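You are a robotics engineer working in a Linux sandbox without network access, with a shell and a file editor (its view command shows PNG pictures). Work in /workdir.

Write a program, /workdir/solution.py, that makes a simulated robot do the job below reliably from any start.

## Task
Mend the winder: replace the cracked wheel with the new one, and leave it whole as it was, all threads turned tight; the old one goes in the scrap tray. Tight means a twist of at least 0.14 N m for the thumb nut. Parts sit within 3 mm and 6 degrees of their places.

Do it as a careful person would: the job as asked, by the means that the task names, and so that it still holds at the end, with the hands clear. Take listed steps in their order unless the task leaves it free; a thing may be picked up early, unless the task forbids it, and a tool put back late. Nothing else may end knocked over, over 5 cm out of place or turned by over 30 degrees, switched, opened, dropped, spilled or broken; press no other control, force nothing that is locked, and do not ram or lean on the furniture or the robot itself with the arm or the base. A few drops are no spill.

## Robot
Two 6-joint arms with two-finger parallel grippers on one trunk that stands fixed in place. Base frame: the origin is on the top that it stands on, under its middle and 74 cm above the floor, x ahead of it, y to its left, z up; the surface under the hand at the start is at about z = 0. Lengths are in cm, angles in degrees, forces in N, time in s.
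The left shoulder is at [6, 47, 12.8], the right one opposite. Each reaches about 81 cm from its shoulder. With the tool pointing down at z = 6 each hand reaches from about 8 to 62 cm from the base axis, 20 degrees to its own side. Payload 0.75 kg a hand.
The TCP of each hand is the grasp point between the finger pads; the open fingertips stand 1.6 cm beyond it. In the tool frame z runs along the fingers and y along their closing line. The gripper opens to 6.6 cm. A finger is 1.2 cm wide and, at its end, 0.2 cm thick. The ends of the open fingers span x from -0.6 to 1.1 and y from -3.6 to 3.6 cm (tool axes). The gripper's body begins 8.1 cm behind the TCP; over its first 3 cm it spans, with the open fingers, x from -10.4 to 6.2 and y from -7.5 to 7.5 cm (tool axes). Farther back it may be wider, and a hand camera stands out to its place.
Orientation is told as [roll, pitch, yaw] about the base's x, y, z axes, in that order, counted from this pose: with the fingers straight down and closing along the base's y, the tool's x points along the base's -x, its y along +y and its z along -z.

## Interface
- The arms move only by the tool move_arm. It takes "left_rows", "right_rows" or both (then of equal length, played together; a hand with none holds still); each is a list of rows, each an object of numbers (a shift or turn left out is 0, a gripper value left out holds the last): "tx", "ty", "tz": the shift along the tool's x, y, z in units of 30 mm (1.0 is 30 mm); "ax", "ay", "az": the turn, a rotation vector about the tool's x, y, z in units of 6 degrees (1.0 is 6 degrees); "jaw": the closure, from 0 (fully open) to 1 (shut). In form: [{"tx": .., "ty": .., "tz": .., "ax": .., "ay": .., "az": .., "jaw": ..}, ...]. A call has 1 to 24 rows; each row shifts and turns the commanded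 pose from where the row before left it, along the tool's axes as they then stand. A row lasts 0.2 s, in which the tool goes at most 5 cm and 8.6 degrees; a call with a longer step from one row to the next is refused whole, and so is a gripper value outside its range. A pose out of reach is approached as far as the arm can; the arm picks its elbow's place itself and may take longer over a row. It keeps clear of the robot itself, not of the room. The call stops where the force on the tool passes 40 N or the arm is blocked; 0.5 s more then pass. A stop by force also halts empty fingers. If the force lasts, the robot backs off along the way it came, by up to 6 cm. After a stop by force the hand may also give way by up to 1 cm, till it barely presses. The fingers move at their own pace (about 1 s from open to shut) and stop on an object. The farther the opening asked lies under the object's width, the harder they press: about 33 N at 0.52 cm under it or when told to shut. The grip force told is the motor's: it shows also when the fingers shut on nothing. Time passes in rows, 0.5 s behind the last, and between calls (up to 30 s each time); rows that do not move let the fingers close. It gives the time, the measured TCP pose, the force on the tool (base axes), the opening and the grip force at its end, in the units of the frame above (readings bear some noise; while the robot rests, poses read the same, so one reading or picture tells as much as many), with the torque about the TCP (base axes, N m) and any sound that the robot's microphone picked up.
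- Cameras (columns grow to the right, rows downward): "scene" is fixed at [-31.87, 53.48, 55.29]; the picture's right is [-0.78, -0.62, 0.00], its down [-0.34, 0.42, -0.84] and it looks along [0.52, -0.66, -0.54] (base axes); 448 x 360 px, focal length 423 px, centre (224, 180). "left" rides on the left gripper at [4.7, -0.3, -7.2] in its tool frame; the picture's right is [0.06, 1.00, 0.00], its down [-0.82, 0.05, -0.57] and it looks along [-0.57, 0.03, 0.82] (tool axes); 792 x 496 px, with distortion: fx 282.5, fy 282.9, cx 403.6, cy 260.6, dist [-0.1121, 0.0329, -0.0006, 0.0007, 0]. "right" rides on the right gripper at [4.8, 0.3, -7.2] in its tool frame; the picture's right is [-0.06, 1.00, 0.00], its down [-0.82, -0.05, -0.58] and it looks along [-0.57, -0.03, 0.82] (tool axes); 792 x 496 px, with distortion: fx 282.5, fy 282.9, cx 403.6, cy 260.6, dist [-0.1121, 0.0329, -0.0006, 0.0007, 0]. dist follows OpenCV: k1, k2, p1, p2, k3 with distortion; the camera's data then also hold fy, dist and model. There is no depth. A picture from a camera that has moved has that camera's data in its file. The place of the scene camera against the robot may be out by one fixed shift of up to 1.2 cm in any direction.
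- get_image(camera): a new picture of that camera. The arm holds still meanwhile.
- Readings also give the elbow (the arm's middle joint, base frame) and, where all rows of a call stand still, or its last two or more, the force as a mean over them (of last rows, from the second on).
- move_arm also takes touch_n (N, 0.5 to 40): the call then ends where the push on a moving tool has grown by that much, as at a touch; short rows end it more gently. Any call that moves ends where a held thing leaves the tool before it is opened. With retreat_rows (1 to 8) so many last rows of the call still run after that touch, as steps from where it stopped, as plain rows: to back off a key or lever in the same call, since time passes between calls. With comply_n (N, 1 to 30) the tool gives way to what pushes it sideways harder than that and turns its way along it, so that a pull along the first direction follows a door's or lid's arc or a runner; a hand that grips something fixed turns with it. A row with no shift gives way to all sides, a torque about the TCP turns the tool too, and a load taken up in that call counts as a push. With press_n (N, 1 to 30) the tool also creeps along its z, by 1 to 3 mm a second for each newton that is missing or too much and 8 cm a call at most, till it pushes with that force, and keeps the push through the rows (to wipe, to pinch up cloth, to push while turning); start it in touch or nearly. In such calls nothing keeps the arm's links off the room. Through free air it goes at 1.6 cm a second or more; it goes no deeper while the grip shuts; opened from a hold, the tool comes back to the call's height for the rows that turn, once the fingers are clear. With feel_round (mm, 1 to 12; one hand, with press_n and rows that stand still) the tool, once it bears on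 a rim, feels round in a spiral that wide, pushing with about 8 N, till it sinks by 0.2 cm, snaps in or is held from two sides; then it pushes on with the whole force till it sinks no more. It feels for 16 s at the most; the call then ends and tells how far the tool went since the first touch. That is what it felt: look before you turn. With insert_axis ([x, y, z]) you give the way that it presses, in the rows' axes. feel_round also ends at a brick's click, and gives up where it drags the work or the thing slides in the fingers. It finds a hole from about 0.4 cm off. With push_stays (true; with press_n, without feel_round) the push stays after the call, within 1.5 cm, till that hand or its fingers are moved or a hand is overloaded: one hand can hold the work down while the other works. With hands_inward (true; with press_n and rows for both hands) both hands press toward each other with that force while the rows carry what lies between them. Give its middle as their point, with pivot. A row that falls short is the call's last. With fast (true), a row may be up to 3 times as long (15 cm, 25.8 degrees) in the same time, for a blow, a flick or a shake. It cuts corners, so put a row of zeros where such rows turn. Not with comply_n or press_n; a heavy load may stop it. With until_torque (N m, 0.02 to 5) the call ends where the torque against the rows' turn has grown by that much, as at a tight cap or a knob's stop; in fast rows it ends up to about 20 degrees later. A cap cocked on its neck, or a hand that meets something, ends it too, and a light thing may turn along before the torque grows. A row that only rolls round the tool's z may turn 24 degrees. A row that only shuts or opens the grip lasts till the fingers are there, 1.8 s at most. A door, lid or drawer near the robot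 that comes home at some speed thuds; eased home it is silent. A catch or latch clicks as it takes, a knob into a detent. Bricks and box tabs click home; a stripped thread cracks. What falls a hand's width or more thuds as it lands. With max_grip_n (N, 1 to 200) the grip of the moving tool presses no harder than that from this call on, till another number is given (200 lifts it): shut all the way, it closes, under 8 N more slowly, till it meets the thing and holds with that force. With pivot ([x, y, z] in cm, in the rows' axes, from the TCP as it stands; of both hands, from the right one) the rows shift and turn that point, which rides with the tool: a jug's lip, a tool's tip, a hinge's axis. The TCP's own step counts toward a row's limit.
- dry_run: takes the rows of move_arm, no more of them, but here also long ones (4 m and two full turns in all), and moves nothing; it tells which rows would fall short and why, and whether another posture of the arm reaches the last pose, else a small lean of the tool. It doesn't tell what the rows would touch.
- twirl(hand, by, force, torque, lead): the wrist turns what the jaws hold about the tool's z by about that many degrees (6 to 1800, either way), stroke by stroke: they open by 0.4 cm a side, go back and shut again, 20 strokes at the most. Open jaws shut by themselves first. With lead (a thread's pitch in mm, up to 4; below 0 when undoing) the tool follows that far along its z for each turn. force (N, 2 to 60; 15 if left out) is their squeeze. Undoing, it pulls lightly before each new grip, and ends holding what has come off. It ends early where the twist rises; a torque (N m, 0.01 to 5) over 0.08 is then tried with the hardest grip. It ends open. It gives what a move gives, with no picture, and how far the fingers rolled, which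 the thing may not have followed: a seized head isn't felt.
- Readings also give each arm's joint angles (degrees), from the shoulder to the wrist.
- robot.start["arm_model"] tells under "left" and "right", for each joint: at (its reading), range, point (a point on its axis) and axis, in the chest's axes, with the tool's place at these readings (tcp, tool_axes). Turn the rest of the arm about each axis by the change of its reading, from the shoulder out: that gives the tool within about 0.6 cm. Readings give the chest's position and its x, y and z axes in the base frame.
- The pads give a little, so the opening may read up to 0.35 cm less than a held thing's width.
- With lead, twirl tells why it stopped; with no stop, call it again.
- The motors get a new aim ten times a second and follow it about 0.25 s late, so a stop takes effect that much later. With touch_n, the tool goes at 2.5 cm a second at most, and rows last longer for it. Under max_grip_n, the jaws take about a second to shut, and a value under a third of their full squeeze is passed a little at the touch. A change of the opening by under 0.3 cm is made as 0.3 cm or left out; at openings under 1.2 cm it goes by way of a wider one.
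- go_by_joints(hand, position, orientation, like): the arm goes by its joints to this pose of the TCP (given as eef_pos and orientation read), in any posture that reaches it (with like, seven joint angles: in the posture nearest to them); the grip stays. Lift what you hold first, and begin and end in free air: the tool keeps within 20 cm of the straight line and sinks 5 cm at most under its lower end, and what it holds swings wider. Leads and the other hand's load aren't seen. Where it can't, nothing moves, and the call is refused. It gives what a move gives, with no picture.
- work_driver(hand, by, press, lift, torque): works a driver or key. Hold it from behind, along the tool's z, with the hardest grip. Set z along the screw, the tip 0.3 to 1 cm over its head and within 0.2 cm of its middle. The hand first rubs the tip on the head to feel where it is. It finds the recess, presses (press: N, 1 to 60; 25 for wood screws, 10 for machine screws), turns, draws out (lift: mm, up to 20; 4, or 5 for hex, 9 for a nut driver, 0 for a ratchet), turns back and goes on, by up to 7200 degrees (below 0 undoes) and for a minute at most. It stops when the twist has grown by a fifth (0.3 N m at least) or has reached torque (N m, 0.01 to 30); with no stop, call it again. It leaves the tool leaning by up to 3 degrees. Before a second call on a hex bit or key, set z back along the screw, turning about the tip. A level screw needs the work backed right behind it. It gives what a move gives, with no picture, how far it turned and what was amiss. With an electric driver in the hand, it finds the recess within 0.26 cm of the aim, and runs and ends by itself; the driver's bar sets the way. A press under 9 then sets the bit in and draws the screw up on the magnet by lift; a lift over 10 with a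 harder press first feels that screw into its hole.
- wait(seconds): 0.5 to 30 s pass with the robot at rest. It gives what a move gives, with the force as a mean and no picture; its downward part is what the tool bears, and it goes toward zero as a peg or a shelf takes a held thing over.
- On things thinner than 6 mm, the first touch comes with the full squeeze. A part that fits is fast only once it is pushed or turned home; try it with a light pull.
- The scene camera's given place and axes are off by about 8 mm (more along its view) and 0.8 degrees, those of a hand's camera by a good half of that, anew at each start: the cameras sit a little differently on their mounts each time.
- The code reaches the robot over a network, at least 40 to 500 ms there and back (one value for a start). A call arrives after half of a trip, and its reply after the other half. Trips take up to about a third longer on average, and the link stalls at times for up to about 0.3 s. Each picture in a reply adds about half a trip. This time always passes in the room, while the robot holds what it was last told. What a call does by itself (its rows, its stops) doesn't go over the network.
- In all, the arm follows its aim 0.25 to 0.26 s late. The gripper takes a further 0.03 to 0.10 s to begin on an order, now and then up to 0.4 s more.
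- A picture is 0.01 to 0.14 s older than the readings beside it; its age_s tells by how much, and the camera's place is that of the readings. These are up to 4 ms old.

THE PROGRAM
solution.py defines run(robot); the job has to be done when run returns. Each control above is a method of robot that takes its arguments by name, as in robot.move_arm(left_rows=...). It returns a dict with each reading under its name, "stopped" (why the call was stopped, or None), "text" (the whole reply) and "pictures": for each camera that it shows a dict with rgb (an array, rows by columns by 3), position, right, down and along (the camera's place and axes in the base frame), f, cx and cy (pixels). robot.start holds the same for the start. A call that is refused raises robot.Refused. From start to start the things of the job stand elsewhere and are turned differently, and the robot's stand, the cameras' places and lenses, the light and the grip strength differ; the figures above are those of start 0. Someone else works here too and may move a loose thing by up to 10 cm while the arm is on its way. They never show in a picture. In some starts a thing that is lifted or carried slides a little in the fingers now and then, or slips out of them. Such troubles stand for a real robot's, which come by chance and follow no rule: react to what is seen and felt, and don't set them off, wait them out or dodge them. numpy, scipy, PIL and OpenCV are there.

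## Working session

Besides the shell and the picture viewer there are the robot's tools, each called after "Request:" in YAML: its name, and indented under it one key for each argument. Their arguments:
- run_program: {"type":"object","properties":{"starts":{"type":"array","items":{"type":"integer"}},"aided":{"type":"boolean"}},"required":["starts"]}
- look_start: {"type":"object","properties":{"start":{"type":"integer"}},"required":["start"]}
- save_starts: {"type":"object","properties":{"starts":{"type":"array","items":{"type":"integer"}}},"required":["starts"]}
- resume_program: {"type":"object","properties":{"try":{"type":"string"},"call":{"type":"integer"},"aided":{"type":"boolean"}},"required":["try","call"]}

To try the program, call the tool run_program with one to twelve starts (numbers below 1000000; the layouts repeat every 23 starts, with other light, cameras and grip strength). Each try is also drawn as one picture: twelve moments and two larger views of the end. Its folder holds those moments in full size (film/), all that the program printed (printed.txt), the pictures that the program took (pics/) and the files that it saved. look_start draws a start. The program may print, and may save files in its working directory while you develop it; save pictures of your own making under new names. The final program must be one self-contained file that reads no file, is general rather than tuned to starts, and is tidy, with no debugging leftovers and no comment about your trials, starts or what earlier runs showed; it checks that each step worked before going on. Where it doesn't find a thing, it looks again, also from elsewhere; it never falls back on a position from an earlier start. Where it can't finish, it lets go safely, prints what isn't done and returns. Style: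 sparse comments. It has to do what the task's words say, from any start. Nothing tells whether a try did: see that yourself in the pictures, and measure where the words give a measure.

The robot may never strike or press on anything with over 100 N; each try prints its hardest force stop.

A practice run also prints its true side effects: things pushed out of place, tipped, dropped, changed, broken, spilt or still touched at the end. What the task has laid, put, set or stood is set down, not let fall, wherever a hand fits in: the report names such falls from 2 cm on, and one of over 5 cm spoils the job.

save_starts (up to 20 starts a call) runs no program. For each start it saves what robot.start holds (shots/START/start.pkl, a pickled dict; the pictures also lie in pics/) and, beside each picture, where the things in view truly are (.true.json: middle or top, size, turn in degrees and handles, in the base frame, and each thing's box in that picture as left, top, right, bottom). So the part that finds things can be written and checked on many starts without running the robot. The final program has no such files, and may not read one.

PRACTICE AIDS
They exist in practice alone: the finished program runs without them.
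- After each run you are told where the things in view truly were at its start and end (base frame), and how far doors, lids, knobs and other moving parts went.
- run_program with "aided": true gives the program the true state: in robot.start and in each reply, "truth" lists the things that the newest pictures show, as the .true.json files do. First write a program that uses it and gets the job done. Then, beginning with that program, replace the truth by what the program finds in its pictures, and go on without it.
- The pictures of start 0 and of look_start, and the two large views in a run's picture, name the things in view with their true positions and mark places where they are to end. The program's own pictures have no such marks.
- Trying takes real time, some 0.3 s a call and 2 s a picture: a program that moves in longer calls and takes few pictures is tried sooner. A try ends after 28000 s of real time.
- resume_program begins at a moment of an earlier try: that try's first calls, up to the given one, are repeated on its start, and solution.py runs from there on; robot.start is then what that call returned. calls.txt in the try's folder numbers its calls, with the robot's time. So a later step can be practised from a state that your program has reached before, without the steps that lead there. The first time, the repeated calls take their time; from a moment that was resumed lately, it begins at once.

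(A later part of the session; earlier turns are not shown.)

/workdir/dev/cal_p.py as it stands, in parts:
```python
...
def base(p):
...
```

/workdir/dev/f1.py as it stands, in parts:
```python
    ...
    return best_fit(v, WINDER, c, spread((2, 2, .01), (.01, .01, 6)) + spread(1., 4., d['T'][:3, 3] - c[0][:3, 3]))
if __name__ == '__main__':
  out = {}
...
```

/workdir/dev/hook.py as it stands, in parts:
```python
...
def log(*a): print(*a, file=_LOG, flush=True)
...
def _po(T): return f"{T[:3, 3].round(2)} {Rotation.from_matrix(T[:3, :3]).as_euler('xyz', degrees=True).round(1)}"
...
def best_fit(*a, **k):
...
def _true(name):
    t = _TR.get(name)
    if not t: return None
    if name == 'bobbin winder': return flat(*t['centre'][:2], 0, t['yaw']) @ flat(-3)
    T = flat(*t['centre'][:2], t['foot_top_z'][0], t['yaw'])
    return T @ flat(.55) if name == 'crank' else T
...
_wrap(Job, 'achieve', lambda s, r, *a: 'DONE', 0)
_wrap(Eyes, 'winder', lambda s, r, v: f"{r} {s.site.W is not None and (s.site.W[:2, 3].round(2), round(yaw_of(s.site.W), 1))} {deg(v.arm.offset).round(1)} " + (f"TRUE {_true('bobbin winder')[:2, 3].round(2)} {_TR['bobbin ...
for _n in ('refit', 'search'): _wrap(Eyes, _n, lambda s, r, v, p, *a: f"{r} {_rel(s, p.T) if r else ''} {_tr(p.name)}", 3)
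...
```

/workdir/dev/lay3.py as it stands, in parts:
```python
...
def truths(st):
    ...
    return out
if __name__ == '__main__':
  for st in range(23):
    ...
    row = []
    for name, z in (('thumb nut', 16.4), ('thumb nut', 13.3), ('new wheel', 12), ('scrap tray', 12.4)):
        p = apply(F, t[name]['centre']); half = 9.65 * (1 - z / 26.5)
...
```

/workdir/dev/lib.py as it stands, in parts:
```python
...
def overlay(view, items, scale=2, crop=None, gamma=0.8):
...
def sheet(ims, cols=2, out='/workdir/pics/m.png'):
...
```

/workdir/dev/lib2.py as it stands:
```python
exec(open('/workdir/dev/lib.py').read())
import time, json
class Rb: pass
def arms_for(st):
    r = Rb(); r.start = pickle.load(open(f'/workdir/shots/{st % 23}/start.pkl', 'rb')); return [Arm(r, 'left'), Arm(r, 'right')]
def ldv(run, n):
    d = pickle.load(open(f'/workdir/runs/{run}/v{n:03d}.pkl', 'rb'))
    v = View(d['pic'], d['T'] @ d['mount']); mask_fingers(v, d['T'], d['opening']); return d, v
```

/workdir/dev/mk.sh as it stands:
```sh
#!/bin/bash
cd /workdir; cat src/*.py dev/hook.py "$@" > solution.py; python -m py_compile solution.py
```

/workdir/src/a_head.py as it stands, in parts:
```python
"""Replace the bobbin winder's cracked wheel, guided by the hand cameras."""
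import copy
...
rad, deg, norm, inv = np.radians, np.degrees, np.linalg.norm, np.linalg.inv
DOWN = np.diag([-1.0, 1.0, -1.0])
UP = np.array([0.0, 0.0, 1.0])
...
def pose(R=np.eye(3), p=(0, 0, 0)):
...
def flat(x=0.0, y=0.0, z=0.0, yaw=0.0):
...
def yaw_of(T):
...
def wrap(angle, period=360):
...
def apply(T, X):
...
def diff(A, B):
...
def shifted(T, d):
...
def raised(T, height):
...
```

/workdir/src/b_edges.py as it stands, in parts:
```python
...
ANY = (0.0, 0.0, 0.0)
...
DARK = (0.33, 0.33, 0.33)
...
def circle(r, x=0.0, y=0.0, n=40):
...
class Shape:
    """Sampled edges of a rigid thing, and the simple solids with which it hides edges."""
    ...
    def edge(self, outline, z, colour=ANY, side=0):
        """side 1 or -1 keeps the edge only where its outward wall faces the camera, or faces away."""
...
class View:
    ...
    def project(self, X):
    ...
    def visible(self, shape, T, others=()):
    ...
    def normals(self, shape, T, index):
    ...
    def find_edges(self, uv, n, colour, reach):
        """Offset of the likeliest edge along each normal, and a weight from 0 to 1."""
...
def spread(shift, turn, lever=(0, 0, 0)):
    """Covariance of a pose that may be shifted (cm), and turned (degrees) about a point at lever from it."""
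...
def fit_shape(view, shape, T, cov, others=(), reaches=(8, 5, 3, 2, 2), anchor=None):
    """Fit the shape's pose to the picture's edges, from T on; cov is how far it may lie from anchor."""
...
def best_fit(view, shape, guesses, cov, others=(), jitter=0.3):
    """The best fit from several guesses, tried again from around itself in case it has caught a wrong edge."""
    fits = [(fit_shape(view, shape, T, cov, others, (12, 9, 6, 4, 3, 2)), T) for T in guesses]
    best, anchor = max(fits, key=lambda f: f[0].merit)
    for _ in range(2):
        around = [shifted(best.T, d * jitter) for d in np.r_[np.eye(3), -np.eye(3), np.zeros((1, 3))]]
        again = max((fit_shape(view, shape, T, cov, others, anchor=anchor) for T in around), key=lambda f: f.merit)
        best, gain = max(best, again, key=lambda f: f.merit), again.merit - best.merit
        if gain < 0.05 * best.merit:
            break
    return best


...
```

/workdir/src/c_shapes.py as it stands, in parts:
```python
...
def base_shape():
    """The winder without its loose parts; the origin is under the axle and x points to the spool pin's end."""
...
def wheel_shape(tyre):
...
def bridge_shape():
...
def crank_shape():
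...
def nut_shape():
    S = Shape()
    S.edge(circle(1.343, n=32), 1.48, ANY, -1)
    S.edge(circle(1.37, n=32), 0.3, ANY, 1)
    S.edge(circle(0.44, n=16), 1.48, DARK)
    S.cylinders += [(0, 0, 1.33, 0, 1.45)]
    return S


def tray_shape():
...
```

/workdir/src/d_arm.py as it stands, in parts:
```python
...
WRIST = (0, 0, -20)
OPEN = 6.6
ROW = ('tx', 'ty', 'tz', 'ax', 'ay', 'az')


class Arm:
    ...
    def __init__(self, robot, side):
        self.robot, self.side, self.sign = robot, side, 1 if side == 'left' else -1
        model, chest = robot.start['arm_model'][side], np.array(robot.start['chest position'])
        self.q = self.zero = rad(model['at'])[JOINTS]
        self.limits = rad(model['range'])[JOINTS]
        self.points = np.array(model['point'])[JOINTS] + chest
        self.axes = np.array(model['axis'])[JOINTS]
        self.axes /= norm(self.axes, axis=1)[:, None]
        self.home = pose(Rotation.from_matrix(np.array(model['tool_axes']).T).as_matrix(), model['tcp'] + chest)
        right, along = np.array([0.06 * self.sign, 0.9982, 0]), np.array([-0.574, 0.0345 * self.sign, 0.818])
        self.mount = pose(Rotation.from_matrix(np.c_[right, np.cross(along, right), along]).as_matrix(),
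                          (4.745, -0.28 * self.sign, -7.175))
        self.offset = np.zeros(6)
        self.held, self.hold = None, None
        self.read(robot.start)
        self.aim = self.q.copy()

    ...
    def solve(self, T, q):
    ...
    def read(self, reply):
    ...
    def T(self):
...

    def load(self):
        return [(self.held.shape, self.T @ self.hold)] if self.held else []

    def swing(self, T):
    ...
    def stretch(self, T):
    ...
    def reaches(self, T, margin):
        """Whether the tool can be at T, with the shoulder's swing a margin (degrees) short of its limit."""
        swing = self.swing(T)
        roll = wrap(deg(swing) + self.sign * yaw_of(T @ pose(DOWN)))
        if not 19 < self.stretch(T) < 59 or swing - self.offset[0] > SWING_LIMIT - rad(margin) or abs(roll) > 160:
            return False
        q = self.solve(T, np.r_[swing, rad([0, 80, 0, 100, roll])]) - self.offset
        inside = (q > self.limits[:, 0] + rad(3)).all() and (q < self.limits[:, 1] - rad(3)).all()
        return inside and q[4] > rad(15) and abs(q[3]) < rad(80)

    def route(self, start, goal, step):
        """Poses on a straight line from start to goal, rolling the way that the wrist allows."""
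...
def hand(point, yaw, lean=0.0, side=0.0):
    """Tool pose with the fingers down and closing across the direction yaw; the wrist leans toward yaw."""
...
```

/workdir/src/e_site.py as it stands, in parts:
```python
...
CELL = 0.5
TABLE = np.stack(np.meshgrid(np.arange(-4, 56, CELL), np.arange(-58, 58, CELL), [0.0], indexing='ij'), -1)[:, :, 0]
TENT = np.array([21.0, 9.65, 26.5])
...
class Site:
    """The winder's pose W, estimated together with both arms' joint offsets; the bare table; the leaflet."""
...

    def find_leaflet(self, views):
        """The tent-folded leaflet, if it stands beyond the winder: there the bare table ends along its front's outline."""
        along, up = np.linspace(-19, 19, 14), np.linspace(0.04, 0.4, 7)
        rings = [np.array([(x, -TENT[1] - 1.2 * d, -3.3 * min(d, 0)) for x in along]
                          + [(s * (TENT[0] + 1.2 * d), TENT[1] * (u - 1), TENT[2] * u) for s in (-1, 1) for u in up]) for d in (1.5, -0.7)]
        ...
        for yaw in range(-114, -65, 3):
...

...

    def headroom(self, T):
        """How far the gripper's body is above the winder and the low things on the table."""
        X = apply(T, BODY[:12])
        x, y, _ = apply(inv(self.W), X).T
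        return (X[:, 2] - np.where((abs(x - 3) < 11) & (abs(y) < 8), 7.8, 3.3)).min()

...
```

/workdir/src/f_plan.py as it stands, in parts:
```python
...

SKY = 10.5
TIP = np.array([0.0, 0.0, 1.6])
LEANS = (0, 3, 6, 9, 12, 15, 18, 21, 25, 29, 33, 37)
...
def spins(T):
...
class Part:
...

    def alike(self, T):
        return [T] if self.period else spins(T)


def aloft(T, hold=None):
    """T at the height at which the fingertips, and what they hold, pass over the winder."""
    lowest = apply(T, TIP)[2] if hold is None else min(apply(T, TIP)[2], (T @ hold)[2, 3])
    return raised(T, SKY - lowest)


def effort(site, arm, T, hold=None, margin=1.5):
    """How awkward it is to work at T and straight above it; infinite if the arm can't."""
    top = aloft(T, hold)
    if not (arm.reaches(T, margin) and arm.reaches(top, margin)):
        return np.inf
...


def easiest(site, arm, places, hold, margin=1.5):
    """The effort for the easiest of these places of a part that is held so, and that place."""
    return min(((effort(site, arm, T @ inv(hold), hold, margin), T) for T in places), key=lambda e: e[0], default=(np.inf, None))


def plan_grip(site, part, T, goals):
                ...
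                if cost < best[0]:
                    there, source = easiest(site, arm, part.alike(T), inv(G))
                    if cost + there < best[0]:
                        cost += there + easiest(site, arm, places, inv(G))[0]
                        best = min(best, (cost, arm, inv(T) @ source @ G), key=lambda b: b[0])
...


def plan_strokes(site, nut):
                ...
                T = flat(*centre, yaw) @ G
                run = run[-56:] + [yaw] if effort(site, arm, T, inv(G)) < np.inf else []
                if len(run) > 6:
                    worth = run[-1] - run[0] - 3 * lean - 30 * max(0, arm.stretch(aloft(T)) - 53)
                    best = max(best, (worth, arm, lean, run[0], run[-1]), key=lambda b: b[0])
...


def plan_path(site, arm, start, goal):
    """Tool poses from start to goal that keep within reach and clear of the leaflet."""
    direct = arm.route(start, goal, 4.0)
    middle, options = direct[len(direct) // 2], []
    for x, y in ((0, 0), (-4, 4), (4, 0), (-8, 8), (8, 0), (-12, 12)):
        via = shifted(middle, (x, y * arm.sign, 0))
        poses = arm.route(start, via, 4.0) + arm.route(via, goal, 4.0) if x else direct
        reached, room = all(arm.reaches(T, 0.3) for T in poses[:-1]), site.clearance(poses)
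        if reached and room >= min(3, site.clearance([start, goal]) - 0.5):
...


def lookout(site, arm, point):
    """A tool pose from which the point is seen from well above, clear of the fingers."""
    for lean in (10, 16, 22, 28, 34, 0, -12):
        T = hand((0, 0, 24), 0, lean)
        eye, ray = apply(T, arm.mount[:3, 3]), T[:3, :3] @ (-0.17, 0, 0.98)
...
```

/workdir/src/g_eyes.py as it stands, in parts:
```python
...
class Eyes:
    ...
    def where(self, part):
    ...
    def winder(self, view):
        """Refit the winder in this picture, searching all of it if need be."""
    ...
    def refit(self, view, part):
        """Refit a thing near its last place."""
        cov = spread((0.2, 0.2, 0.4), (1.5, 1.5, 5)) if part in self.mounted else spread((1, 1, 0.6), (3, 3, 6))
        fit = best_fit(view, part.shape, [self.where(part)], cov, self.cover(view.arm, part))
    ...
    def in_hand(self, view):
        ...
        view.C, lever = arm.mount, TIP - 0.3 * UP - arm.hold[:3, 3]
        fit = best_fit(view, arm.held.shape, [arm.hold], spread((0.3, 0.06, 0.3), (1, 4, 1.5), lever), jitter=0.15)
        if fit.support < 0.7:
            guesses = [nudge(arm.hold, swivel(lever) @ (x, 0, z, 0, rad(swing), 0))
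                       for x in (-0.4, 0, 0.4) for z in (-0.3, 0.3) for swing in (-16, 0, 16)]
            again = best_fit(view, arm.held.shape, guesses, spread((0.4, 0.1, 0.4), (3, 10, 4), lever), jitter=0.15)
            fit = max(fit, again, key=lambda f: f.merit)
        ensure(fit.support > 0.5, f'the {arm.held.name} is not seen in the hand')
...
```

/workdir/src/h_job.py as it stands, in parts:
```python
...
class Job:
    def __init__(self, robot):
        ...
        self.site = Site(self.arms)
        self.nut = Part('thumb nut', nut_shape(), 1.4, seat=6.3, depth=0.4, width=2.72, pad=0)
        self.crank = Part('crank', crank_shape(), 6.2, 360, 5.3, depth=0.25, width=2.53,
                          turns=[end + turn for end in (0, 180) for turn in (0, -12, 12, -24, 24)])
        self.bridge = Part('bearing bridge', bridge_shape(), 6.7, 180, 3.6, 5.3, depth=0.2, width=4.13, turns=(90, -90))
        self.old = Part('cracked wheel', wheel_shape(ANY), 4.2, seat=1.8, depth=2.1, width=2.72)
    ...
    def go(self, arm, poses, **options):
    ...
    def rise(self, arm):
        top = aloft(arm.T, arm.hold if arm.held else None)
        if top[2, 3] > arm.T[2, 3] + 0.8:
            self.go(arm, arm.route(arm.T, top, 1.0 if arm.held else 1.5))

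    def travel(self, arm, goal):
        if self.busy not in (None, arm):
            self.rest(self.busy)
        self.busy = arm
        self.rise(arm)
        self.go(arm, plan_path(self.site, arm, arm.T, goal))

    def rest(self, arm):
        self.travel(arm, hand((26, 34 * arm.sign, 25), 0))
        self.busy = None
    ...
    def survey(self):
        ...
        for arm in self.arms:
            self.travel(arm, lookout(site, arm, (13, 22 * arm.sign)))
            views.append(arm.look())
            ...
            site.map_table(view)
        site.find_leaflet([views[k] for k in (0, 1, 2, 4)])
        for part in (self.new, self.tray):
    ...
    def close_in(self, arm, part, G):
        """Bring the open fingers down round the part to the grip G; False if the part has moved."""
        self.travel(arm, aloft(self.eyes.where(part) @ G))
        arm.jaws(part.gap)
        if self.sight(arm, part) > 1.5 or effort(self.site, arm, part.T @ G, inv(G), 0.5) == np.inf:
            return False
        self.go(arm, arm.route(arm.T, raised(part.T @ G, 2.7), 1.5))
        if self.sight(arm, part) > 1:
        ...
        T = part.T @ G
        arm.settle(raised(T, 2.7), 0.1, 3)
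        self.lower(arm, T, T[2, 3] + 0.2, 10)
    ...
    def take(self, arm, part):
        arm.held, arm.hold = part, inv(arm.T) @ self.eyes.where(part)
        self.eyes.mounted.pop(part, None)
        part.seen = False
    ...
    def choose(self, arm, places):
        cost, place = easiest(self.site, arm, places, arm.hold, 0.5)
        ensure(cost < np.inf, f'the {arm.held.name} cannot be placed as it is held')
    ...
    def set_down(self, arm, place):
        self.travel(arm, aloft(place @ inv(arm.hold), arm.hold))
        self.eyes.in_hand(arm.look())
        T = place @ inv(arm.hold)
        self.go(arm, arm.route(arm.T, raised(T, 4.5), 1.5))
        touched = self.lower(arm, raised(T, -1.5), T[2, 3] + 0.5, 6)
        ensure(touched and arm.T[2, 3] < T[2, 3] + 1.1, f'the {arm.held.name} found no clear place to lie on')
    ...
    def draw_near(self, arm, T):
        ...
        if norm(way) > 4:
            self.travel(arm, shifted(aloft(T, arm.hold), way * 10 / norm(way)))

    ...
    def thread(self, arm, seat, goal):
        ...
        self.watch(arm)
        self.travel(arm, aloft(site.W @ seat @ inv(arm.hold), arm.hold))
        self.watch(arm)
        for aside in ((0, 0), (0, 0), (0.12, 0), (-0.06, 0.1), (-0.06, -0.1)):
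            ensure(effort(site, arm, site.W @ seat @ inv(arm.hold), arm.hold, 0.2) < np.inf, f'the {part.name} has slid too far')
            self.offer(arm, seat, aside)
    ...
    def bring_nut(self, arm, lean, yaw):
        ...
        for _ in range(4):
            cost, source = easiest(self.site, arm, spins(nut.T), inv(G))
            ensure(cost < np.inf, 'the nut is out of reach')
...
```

View /workdir/pics/m.png

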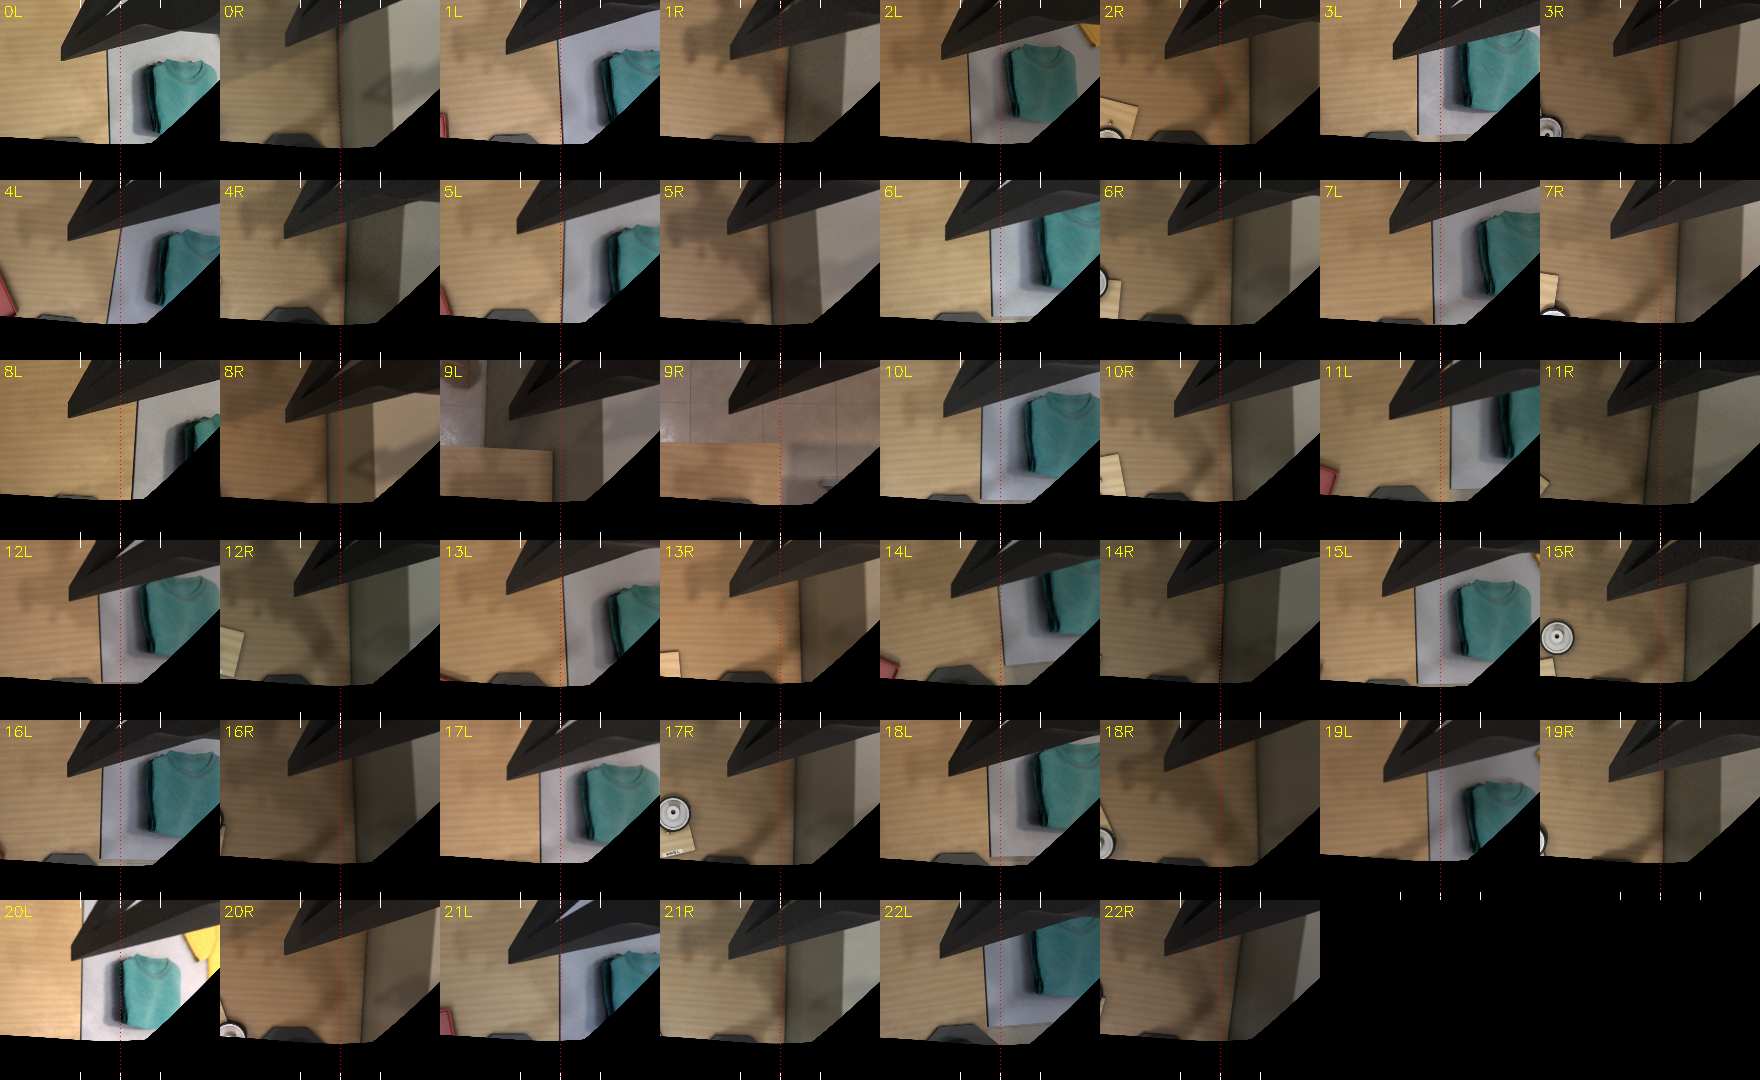

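```bash
cd /workdir
cat > /tmp/a.py <<'E'
exec(open('/workdir/dev/lay3.py').read().split("if __name__")[0].replace('lib.py','lib2.py'))
walls=[60,61,67,63,61,58,63,64,57,58,63,57,62,65,60,66,64,63,69,61,65,61,62]
def back(A,T):
    sw = A.swing(T); q = A.solve(T, np.r_[sw, rad([0,80,0,100,wrap(deg(sw)+A.sign*yaw_of(T@pose(DOWN)))])]); return 30*np.sin(-q[1])*np.sin(q[0])
for st in range(23):
    t = truths(st); arms = arms_for(st); row=[]
    for name in ('new wheel','scrap tray'):
        c = t[name]['centre']; A = arms[int(c[1]<0)]; r=[]
        for lean in (0,10,20,30):
            r.append(min([back(A,hand((c[0],c[1],9.3),y,lean)) for y in range(-90,91,15) if A.reaches(hand((c[0],c[1],9.3),y,lean),1.5)] or [99]))
        row.append(np.round(r,0))
    print(st, 'allowed', walls[st]-52, *row)
E
python /tmp/a.py
```

```text
0 allowed 8 [ 5.  2. -1. -4.] [ 5.  2. -2. -5.]
1 allowed 9 [ -1.  -4.  -7. -10.] [ 7.  4.  1. -2.]
2 allowed 15 [13. 10.  6.  3.] [ 3.  0. -3. -6.]
3 allowed 11 [12.  9.  6.  3.] [ 2. -1. -4. -6.]
4 allowed 9 [ 7.  4.  1. -3.] [ 8.  5.  2. -1.]
5 allowed 6 [ 6.  3. -0. -3.] [ 9.  5.  2. -1.]
6 allowed 11 [ 5.  2. -0. -3.] [ 99.  -3.  -6. -10.]
7 allowed 12 [14. 11.  7.  4.] [ -1.  -4.  -7. -10.]
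8 allowed 5 [ 9.  6.  3. -1.] [99. 99.  2. -2.]
9 allowed 6 [99 99 99 99] [99. 99.  8.  2.]
10 allowed 11 [11.  8.  4.  1.] [ 1. -1. -4. -7.]
11 allowed 5 [99.  2. -1. -4.] [ 7.  4.  0. -3.]
12 allowed 10 [ 5.  2. -1. -4.] [99. -2. -5. -8.]
13 allowed 13 [99.  8.  4.  1.] [99.  9.  5.  1.]
14 allowed 8 [-0. -3. -6. -9.] [ 8.  5.  1. -2.]
15 allowed 14 [ 5.  3.  1. -1.] [ 6.  3. -1. -4.]
16 allowed 12 [ 3.  0. -2. -5.] [ 5.  2. -1. -4.]
17 allowed 11 [ 4.  2.  0. -1.] [ 2. -1. -4. -7.]
18 allowed 17 [ 7.  4.  1. -2.] [ 1. -2. -5. -8.]
19 allowed 9 [ 6.  4.  1. -2.] [99.  0. -5. -7.]
20 allowed 13 [14. 10.  7.  3.] [99.  3.  0. -3.]
21 allowed 9 [ 3.  0. -3. -6.] [ 9.  6.  3. -0.]
22 allowed 10 [ 4.  1. -1. -4.] [ 1. -2. -5. -8.]
```

```bash
cd /workdir; cat > dev/ov.py <<'E'
exec(open('/workdir/dev/lib2.py').read())
import argparse
SH = {'thumb nut': nut_shape(), 'crank': crank_shape(), 'bearing bridge': bridge_shape(), 'cracked wheel': wheel_shape(ANY), 'new wheel': wheel_shape(DARK), 'scrap tray': tray_shape()}
if __name__ == '__main__':
  ap = argparse.ArgumentParser(); ap.add_argument('run'); ap.add_argument('n', nargs='+', type=int); ap.add_argument('-c', type=int, default=3); ap.add_argument('-s', type=float, default=1); ap.add_argument('-b', type=int, nargs=4, default=[0,0,792,496]); ap.add_argument('-r', action='store_true')
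  a = ap.parse_args(); ims = []
  for n in a.n:
    d, v = ldv(a.run, n); items = []
    try: e, _ = ldv(a.run, n + 1)
    except Exception: e = d
    if not a.r:
      if d['held']: items.append((SH[d['held']], d['T'] @ (e if e['held'] else d)['hold']))
      if d['W'] is not None: items += [(base_shape(), d['W'])] + [(SH[k], d['W'] @ T) for k, T in d['mounted'].items()]
      items += [(SH[k], T) for k, T in e['parts'].items() if T is not None and k not in d['mounted'] and k != d['held']]
    im = overlay(v, items, a.s, a.b); cv2.putText(im, str(n), (4,18), 0, .6, (255,255,0), 2); ims.append(im)
  sheet(ims, a.c)
E
grep -B1 -E "(in_hand|refit).*(thumb|143\.)" runs/020_start0/log.txt | grep look | tr '\n' ' '; python dev/ov.py 020_start0 8 16 18 19 20 -r -s 3.5 -b 320 160 480 290 -c 3
```

```text
    look 18 left     look 19 left     look 20 left 
```

View /workdir/pics/m.png

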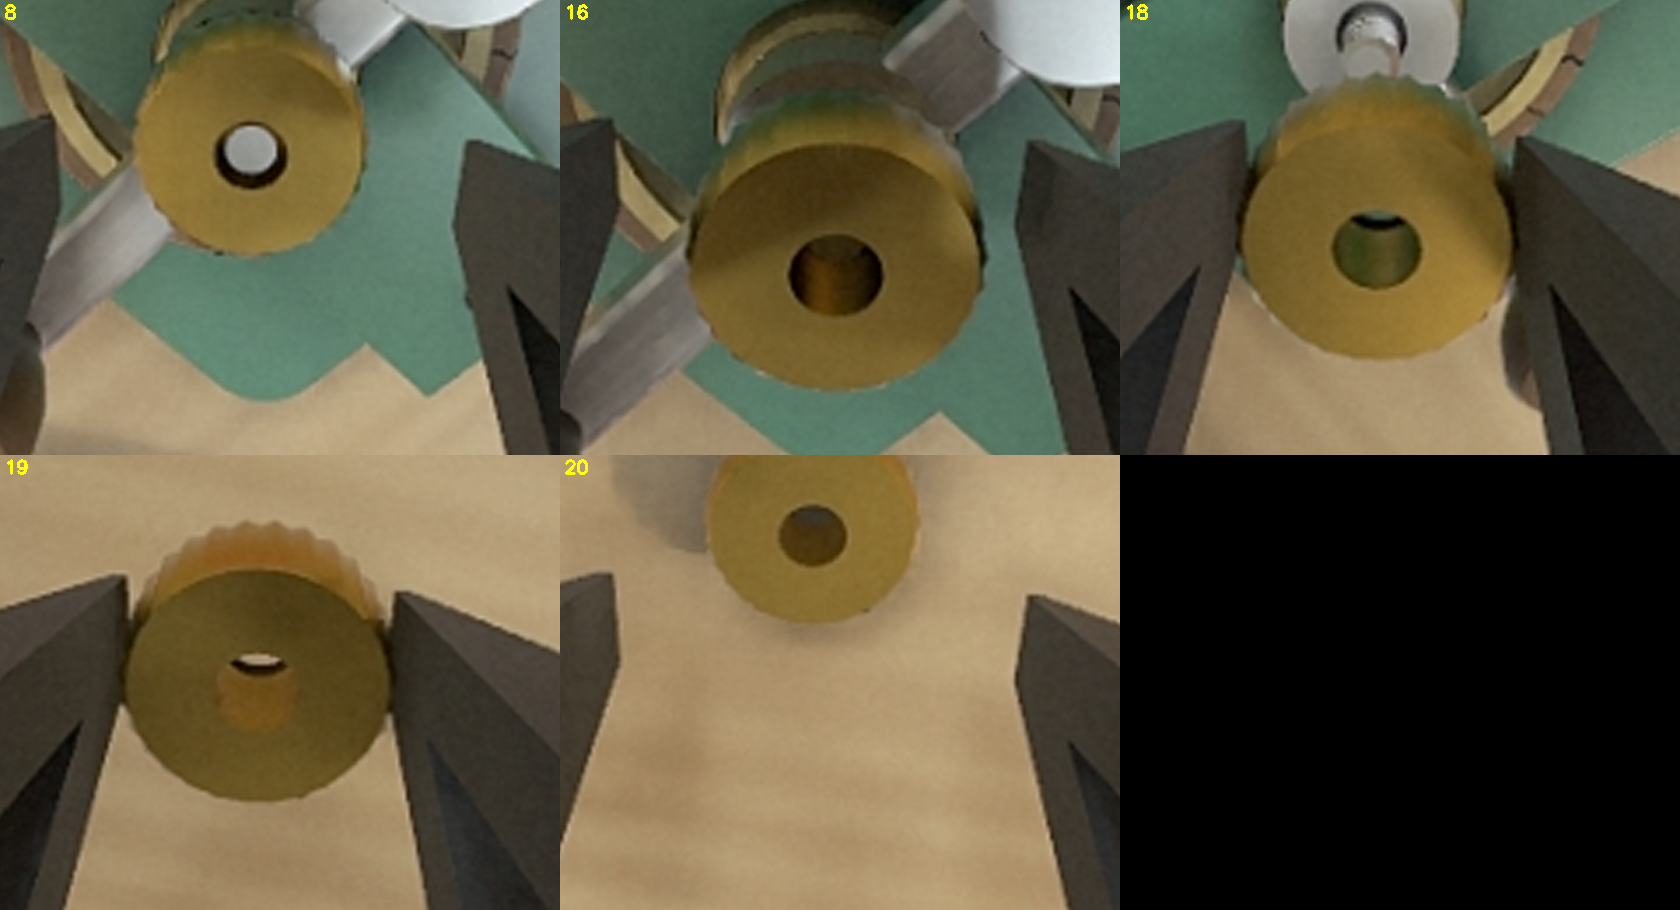

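```bash
cd /workdir; cat > /tmp/a.py <<'E'
exec(open('/workdir/dev/ov.py').read().split("if __name__")[0])
B = base_shape()
def grp(r, z, side, n=48):
    S = Shape(); S.edge(circle(r, n=n), z, ANY, side); return S
G = dict(far=grp(1.343,1.48,-1), near=grp(1.3,1.48,1), bottom=grp(1.37,.15,1), hole_far=grp(.44,1.48,-1), hole_near=grp(.44,1.48,1))
turn=0
for n in range(7, 18):
    d, v = ldv('020_start0', n)
    f = best_fit(v, B, [d['W']], spread(.5, 1.5), [(SH[k], d['W'] @ T) for k, T in d['mounted'].items()])
    z = 6.3 + .125*max(0, (n-9)*280+24*(n>8))/360 if n>8 else 6.3
    T = f.T @ flat(z=z); row=[]
    for k, S in G.items():
        i = v.visible(S, T); uv, nn = v.normals(S, T, i); o, w = v.find_edges(uv, nn, S.colour[i], 4)
        sc = norm(v.project(apply(T, S.P[i]+.1*S.out[i]))-uv,axis=1)/.1
        ok = w>.4; row.append(f"{k} {np.median(o[ok]/sc[ok]) if ok.any() else 0:.3f} ({ok.mean():.1f})")
    print(n, round(z,2), [t['foot_top_z'][0] for t in d['truth'] if t['name']=='thumb nut'], *row)
E
python /tmp/a.py
```

```text
7 6.3 [6.3] far 0.014 (1.0) near -0.010 (1.0) bottom 0.002 (1.0) hole_far 0.011 (1.0) hole_near -0.005 (1.0)
8 6.3 [6.3] far 0.040 (1.0) near 0.090 (0.9) bottom -0.006 (1.0) hole_far 0.014 (1.0) hole_near -0.015 (1.0)
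9 6.31 [6.3] far 0.009 (1.0) near -0.027 (0.9) bottom -0.018 (1.0) hole_far 0.025 (1.0) hole_near -0.087 (1.0)
10 6.41 [6.3] far -0.037 (1.0) near -0.001 (0.9) bottom 0.007 (1.0) hole_far -0.015 (1.0) hole_near -0.030 (1.0)
11 6.5 [6.4] far -0.034 (1.0) near -0.000 (0.9) bottom 0.016 (1.0) hole_far -0.014 (1.0) hole_near -0.004 (1.0)
12 6.6 [6.5] far -0.043 (1.0) near 0.003 (1.0) bottom 0.043 (1.0) hole_far -0.018 (1.0) hole_near -0.003 (1.0)
13 6.7 [6.6] far -0.034 (1.0) near 0.002 (0.9) bottom -0.053 (1.0) hole_far -0.011 (1.0) hole_near -0.004 (1.0)
14 6.79 [6.7] far -0.034 (1.0) near 0.001 (0.9) bottom -0.059 (1.0) hole_far -0.012 (1.0) hole_near -0.003 (1.0)
15 6.89 [6.8] far -0.038 (1.0) near 0.004 (0.9) bottom -0.044 (1.0) hole_far -0.011 (1.0) hole_near -0.005 (1.0)
16 6.99 [6.9] far -0.034 (1.0) near 0.002 (1.0) bottom -0.048 (0.9) hole_far -0.012 (1.0) hole_near -0.006 (1.0)
17 7.09 [7.0] far -0.035 (1.0) near 0.001 (1.0) bottom -0.051 (1.0) hole_far -0.014 (1.0) hole_near -0.003 (1.0)
```

```bash
cd /workdir; python - <<'E'
p='src/c_shapes.py'; s=open(p).read()
s=s.replace('''    S.edge(circle(1.343, n=32), 1.48, ANY, -1)
    S.edge(circle(1.37, n=32), 0.3, ANY, 1)
    S.edge(circle(0.44, n=16), 1.48, DARK)
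    S.cylinders += [(0, 0, 1.33, 0, 1.45)]''','''    S.edge(circle(1.308, n=36), 1.5)
    S.edge(circle(1.37, n=28), 0.15, ANY, 1)
    S.edge(circle(0.43, n=18), 1.5)
    S.cylinders += [(0, 0, 1.3, 0, 1.45)]''')
open(p,'w').write(s)
E
cat > /tmp/a.py <<'E'
exec(open('/workdir/dev/ov.py').read().split("if __name__")[0])
N = nut_shape(); ims=[]
def po(T): return f"{T[:3, 3].round(2)} {Rotation.from_matrix(T[:3, :3]).as_euler('xyz', degrees=True).round(1)}"
hold = ldv('020_start0', 18)[0]['hold']
for n in (18, 19):
    d, v = ldv('020_start0', n); v.C = d['mount']; lever = TIP - .3*UP - hold[:3,3]
    f = best_fit(v, N, [hold], spread((0.3, 0.06, 0.3), (1, 4, 1.5), lever), jitter=.15); print(n, f.support, f.count, po(inv(hold)@f.T), np.sqrt(np.diag(f.cov))*[1,1,1,57,57,57])
    ims.append(overlay(v, [(N, f.T)], 3.5, (320,160,480,290)))
d, v = ldv('020_start0', 20); f = best_fit(v, N, [d['parts']['thumb nut']], spread((1,1,.6),(3,3,6))); print(f.support, po(f.T)); ims.append(overlay(v, [(N, f.T)], 3.5, (320,110,480,240)))
for n in range(7,18):
    d, v = ldv('020_start0', n); W = ldv('020_start0', n+1)[0]['W']; f = best_fit(v, N, [W@flat(z=6.6)], spread((.2,.2,.4),(1.5,1.5,5))); print(n, round(f.support,2), po(inv(W)@f.T), [t['foot_top_z'][0] for t in d['truth'] if t['name']=='thumb nut'])
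sheet(ims,3)
E
python /tmp/a.py
```

```text
18 0.3472174947929321 19.4441797084042 [ 0.2  -0.12 -0.12] [-1.2 -1.6  0.1] [0.076 0.04  0.184 0.97  1.805 1.492]
19 0.8133561244723083 44.734586845976956 [-0.17  0.18  0.11] [1.5 2.2 0. ] [0.055 0.026 0.077 0.896 1.203 1.491]
0.69744485334465 [32.06 28.43 -0.11] [   1.4    1.1 -134.9]
7 0.83 [0.19 0.03 6.45] [ 0.1 -0.1  0. ] [6.3]
8 0.69 [0.17 0.13 6.8 ] [-0.1  0.3  0. ] [6.3]
9 0.87 [0.04 0.02 6.33] [ 0.3 -0.2 -0. ] [6.3]
10 0.9 [0.   0.01 6.39] [ 0.3 -0.1 -0. ] [6.3]
11 0.88 [0.01 0.04 6.51] [ 0.6 -0.4 -0. ] [6.4]
12 0.83 [ 0.   -0.01  6.58] [ 0.5 -0.3  0. ] [6.5]
13 0.83 [0.03 0.03 6.65] [ 0.2 -0.   0. ] [6.6]
14 0.85 [-0.05 -0.06  6.72] [ 0.1  0.2 -0. ] [6.7]
15 0.83 [-0.07 -0.08  6.82] [-0.1  0.3 -0. ] [6.8]
16 0.86 [ 0.06 -0.02  6.91] [-0.2  0.3 -0. ] [6.9]
17 0.86 [-0.05 -0.02  7.  ] [-0.2  0.3  0. ] [7.0]
```

View /workdir/pics/m.png

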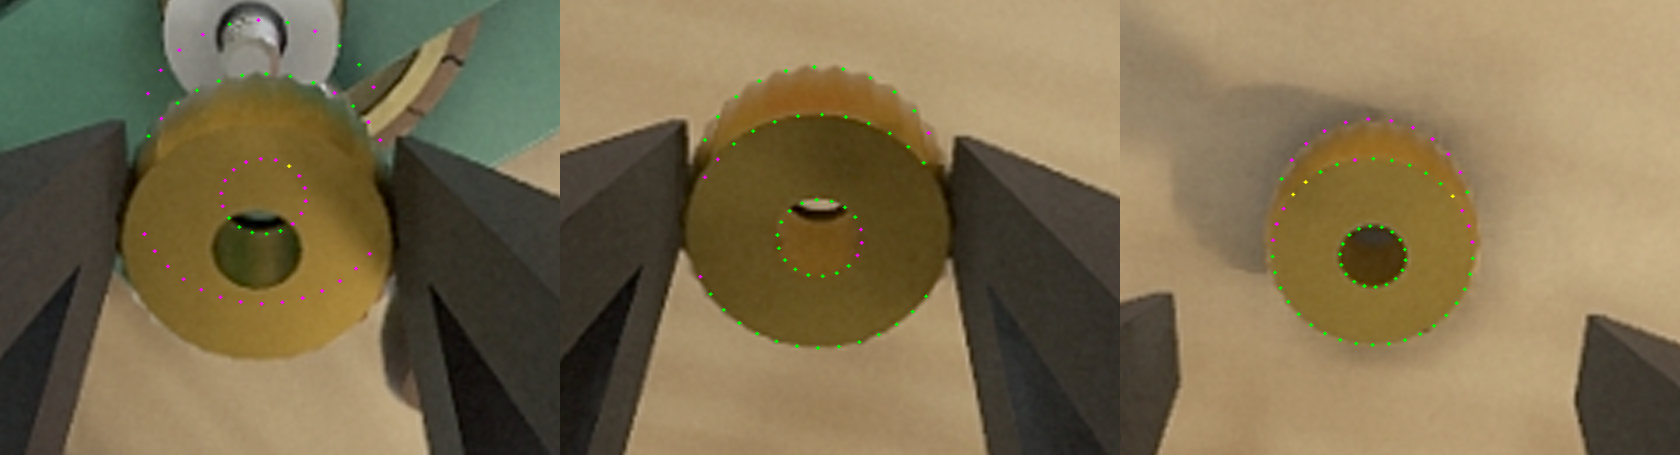

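```bash
cd /workdir; python - <<'E'
def sub(p, *pairs):
    s=open(p).read()
    for a,b in pairs:
        assert a in s, (p, a)
        s=s.replace(a,b)
    open(p,'w').write(s)
sub('src/b_edges.py', ('''    fits = [(fit_shape(view, shape, T, cov, others, (12, 9, 6, 4, 3, 2)), T) for T in guesses]
''','''    fits = [(fit_shape(view, shape, T, cov, others, reaches), T)
            for T in guesses for reaches in ((12, 9, 6, 4, 3, 2), (5, 4, 3, 2))]
'''))
sub('src/d_arm.py', ('''        self.held, self.hold = None, None
''','''        self.held, self.hold = None, None
        self.room = LEAST_ROOM
'''), ('''OPEN = 6.6
''','''OPEN = 6.6
LEAST_ROOM = 4.0
FINGERTIPS = np.array([(x, y, 1.6) for x in (-1, 1) for y in (-4, 0, 4)])
'''), ('''        q = self.solve(T, np.r_[swing, rad([0, 80, 0, 100, roll])]) - self.offset
        inside = (q > self.limits[:, 0] + rad(3)).all() and (q < self.limits[:, 1] - rad(3)).all()
        return inside and q[4] > rad(15) and abs(q[3]) < rad(80)
''','''        q = self.solve(T, np.r_[swing, rad([0, 80, 0, 100, roll])])
        inside = (abs(q - self.offset - self.limits.mean(1)) < np.diff(self.limits)[:, 0] / 2 - rad(3)).all()
        outward = -30 * np.sin(q[1]) * np.sin(q[0])
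        return inside and q[4] > rad(15) and abs(q[3]) < rad(80) and outward < self.room + 1 - 0.7 * margin
'''), ('''        """Whether the tool can be at T, with the shoulder's swing a margin (degrees) short of its limit."""''',
'''        """Whether the tool can be at T with a margin (degrees), the upper arm leaning outward by room at most."""'''),
('''    def load(self):''','''    def hull(self):
        return self.held.hull(self.hold) if self.held else FINGERTIPS

    def load(self):'''))
sub('src/e_site.py', ("np.arange(-58, 58, CELL)", "np.arange(-72, 72.1, CELL)"),
('''    def find_leaflet(''','''    def find_walls(self):
        """A wall may stand where the bare table ends beside each arm."""
        for arm in self.arms:
            rows = (TABLE[:, 0, 0] > 19) & (TABLE[:, 0, 0] < 34)
            outer = self.bare[rows][:, ::arm.sign][:, TABLE[0, :, 1] >= 46]
            ends = 46 + CELL * np.cumprod(outer, 1).sum(1)
            arm.room = max(LEAST_ROOM, np.median(ends[ends > 48]) - 50.5 if (ends > 48).any() else 0)

    def find_leaflet('''),
('''    def headroom(self, T):''','''    def off_winder(self, X):
        """Level distance of points from the winder's base."""
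        x, y, _ = apply(inv(self.W), X).T
        return np.hypot(np.maximum(abs(x - 3) - 9.5, 0), np.maximum(abs(y) - 6.6, 0))

    def aloft(self, T, hull, least=0.0):
        """T, raised till the points hull (in the tool's frame) pass over the winder and the low things on the table."""
        X = apply(T, hull)
        height = 10.2 if self.W is None else np.interp(self.off_winder(X), (2, 7), (10.2, 5.8))
        return raised(T, max(least, (height - X[:, 2]).max()))

    def headroom(self, T):'''),
('''        x, y, _ = apply(inv(self.W), X).T
        return (X[:, 2] - np.where((abs(x - 3) < 11) & (abs(y) < 8), 7.8, 3.3)).min()''',
'''        return (X[:, 2] - np.where(self.off_winder(X) < 1.5, 7.8, 3.3)).min()'''))
sub('src/f_plan.py', ("SKY = 10.5\n", "HOVER = 2.7\n"),
('''def aloft(T, hold=None):
    """T at the height at which the fingertips, and what they hold, pass over the winder."""
    lowest = apply(T, TIP)[2] if hold is None else min(apply(T, TIP)[2], (T @ hold)[2, 3])
    return raised(T, SKY - lowest)


def effort(site, arm, T, hold=None, margin=1.5):''','''def effort(site, arm, T, hull, margin=1.5):'''),
("    top = aloft(T, hold)\n", "    top = site.aloft(T, hull, HOVER)\n"),
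('''def easiest(site, arm, places, hold, margin=1.5):
    """The effort for the easiest of these places of a part that is held so, and that place."""
    return min(((effort(site, arm, T @ inv(hold), hold, margin), T) for T in places), key=lambda e: e[0], default=(np.inf, None))''',
'''def easiest(site, arm, part, G, places, margin=1.5):
    """The effort for the easiest of these places of the part in the grip G, and that place."""
    hull = part.hull(inv(G))
    return min(((effort(site, arm, T @ G, hull, margin), T) for T in places), key=lambda e: e[0], default=(np.inf, None))'''),
("easiest(site, arm, part.alike(T), inv(G))", "easiest(site, arm, part, G, part.alike(T))"),
("easiest(site, arm, places, inv(G))[0]", "easiest(site, arm, part, G, places)[0]"),
("effort(site, arm, T, inv(G)) < np.inf", "effort(site, arm, T, nut.hull(inv(G))) < np.inf"),
("arm.stretch(aloft(T)) - 53", "arm.stretch(T) - 52"),
('''    def alike(self, T):''','''    def hull(self, hold):
        """The lowest points of the fingers and of the part in their hold, in the tool's frame."""
        return np.vstack([FINGERTIPS, apply(hold, self.shape.P[::5]), apply(hold, self.shape.P[::5] * (1, 1, 0))])

    def alike(self, T):'''),
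('''    direct = arm.route(start, goal, 4.0)
''','''    direct, hull = arm.route(start, goal, 3.5), arm.hull()
'''),
('''        poses = arm.route(start, via, 4.0) + arm.route(via, goal, 4.0) if x else direct
''','''        poses = arm.route(start, via, 3.5) + arm.route(via, goal, 3.5) if x else direct
        poses = [site.aloft(T, hull) for T in poses]
'''),
('''    for lean in (10, 16, 22, 28, 34, 0, -12):
        T = hand((0, 0, 24), 0, lean)''','''    for height, lean in ((24, 10), (24, 16), (24, 22), (19, 22), (19, 30), (16, 38), (22, 0), (18, -12)):
        T = hand((0, 0, height), 0, lean)'''))
sub('src/g_eyes.py', ("spread((0.2, 0.2, 0.4), (1.5, 1.5, 5))", "spread((0.08, 0.08, 0.4), (1.5, 1.5, 5))"),
('''        fit = best_fit(view, arm.held.shape, [arm.hold], spread((0.3, 0.06, 0.3), (1, 4, 1.5), lever), jitter=0.15)
''','''        fit = best_fit(view, arm.held.shape, [arm.hold], spread((0.3, 0.06, 0.3), (1, 4, 1.5), lever))
'''), ("(3, 10, 4), lever), jitter=0.15)\n            fit = max(fit, again, key=lambda f: f.merit)", "(3, 10, 4), lever))\n            fit = again if again.merit > 1.15 * fit.merit else fit"))
sub('src/h_job.py', ('''        top = aloft(arm.T, arm.hold if arm.held else None)
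''','''        top = self.site.aloft(arm.T, arm.hull())
'''),
("hand((26, 34 * arm.sign, 25), 0))", "hand((27, 35 * arm.sign, 24), 0, 10))"),
("            self.travel(arm, lookout(site, arm, (13, 22 * arm.sign)))", "            self.travel(arm, hand((20, 20 * arm.sign, 25), 0, 22))"),
("        site.find_leaflet(", "        site.find_walls()\n        site.find_leaflet("),
("self.travel(arm, aloft(self.eyes.where(part) @ G))", "self.travel(arm, raised(self.eyes.where(part) @ G, HOVER))"),
("effort(self.site, arm, part.T @ G, inv(G), 0.5)", "effort(self.site, arm, part.T @ G, part.hull(inv(G)), 0.5)"),
("raised(part.T @ G, 2.7)", "raised(part.T @ G, HOVER)"), ("raised(T, 2.7), 0.1, 3)", "raised(T, HOVER), 0.1, 3)"),
('''        arm.held, arm.hold = part, inv(arm.T) @ self.eyes.where(part)
''','''        hold = inv(arm.T) @ self.eyes.where(part)
        arm.held, arm.hold = part, shifted(hold, (0, -apply(hold, UP * (part.depth + 0.4))[1], 0))
'''),
("easiest(self.site, arm, places, arm.hold, 0.5)", "easiest(self.site, arm, arm.held, inv(arm.hold), places, 0.5)"),
("self.travel(arm, aloft(place @ inv(arm.hold), arm.hold))", "self.travel(arm, place @ inv(arm.hold))"),
("        self.go(arm, arm.route(arm.T, raised(T, 4.5), 1.5))\n", "        self.go(arm, arm.route(arm.T, raised(T, 4), 1.5))\n"),
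("shifted(aloft(T, arm.hold), way * 10 / norm(way))", "shifted(raised(T, 8), way * 10 / norm(way))"),
("self.travel(arm, aloft(site.W @ seat @ inv(arm.hold), arm.hold))", "self.travel(arm, site.W @ seat @ inv(arm.hold))"),
("site.W @ seat @ inv(arm.hold), arm.hold, 0.2)", "site.W @ seat @ inv(arm.hold), arm.hull(), 0.2)"),
("easiest(self.site, arm, spins(nut.T), inv(G))", "easiest(self.site, arm, nut, G, spins(nut.T))"),
('''    def travel(self, arm, goal):
''','''    def travel(self, arm, goal):
        """Go to goal, or to straight above it if it is low."""
'''),
("plan_path(self.site, arm, arm.T, goal))", "plan_path(self.site, arm, arm.T, self.site.aloft(goal, arm.hull())))"),
("shifted(raised(T, 8), way * 10 / norm(way))", "shifted(self.site.aloft(T, arm.hull(), 8), way * 10 / norm(way))"),
)
s=open('dev/hook.py').read()
s=s.replace("(s.site.W[:2, 3].round(2), round(yaw_of(s.site.W), 1))", "np.r_[s.site.W[:2, 3], yaw_of(s.site.W)].round(2)")
s+='''_fl = Site.find_leaflet
def _fl2(s, views):
    r = _fl(s, views); log('  leaflet', round(r, 2), s.leaflet is not None and _po(s.leaflet), 'rooms', [a.room for a in s.arms]); _pk.dump(s.bare, open('bare.pkl', 'wb'))
Site.find_leaflet = _fl2
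'''
open('dev/hook.py','w').write(s)
E
cat > dev/lg.sh <<'E'
#!/bin/bash
# lg.sh RUN FROM_REGEX [N] : condensed log;  ALL=1 keeps the per-call lines
f=/workdir/runs/$1/log.txt
if [ -n "$ALL" ]; then awk -v p="$2" '$0~p{f=1} f' $f | grep -v "^    look"; else awk -v p="$2" '$0~p{f=1} f' $f | grep -v "^      \[" | grep -v "^    look"; fi | sed -E 's/  +/ /g; s/\[ /[/g; s/ \]/]/g' | cut -c1-${W:-170} | head -${3:-60}
E
chmod +x dev/lg.sh; dev/mk.sh
```

```text
(no output)
```

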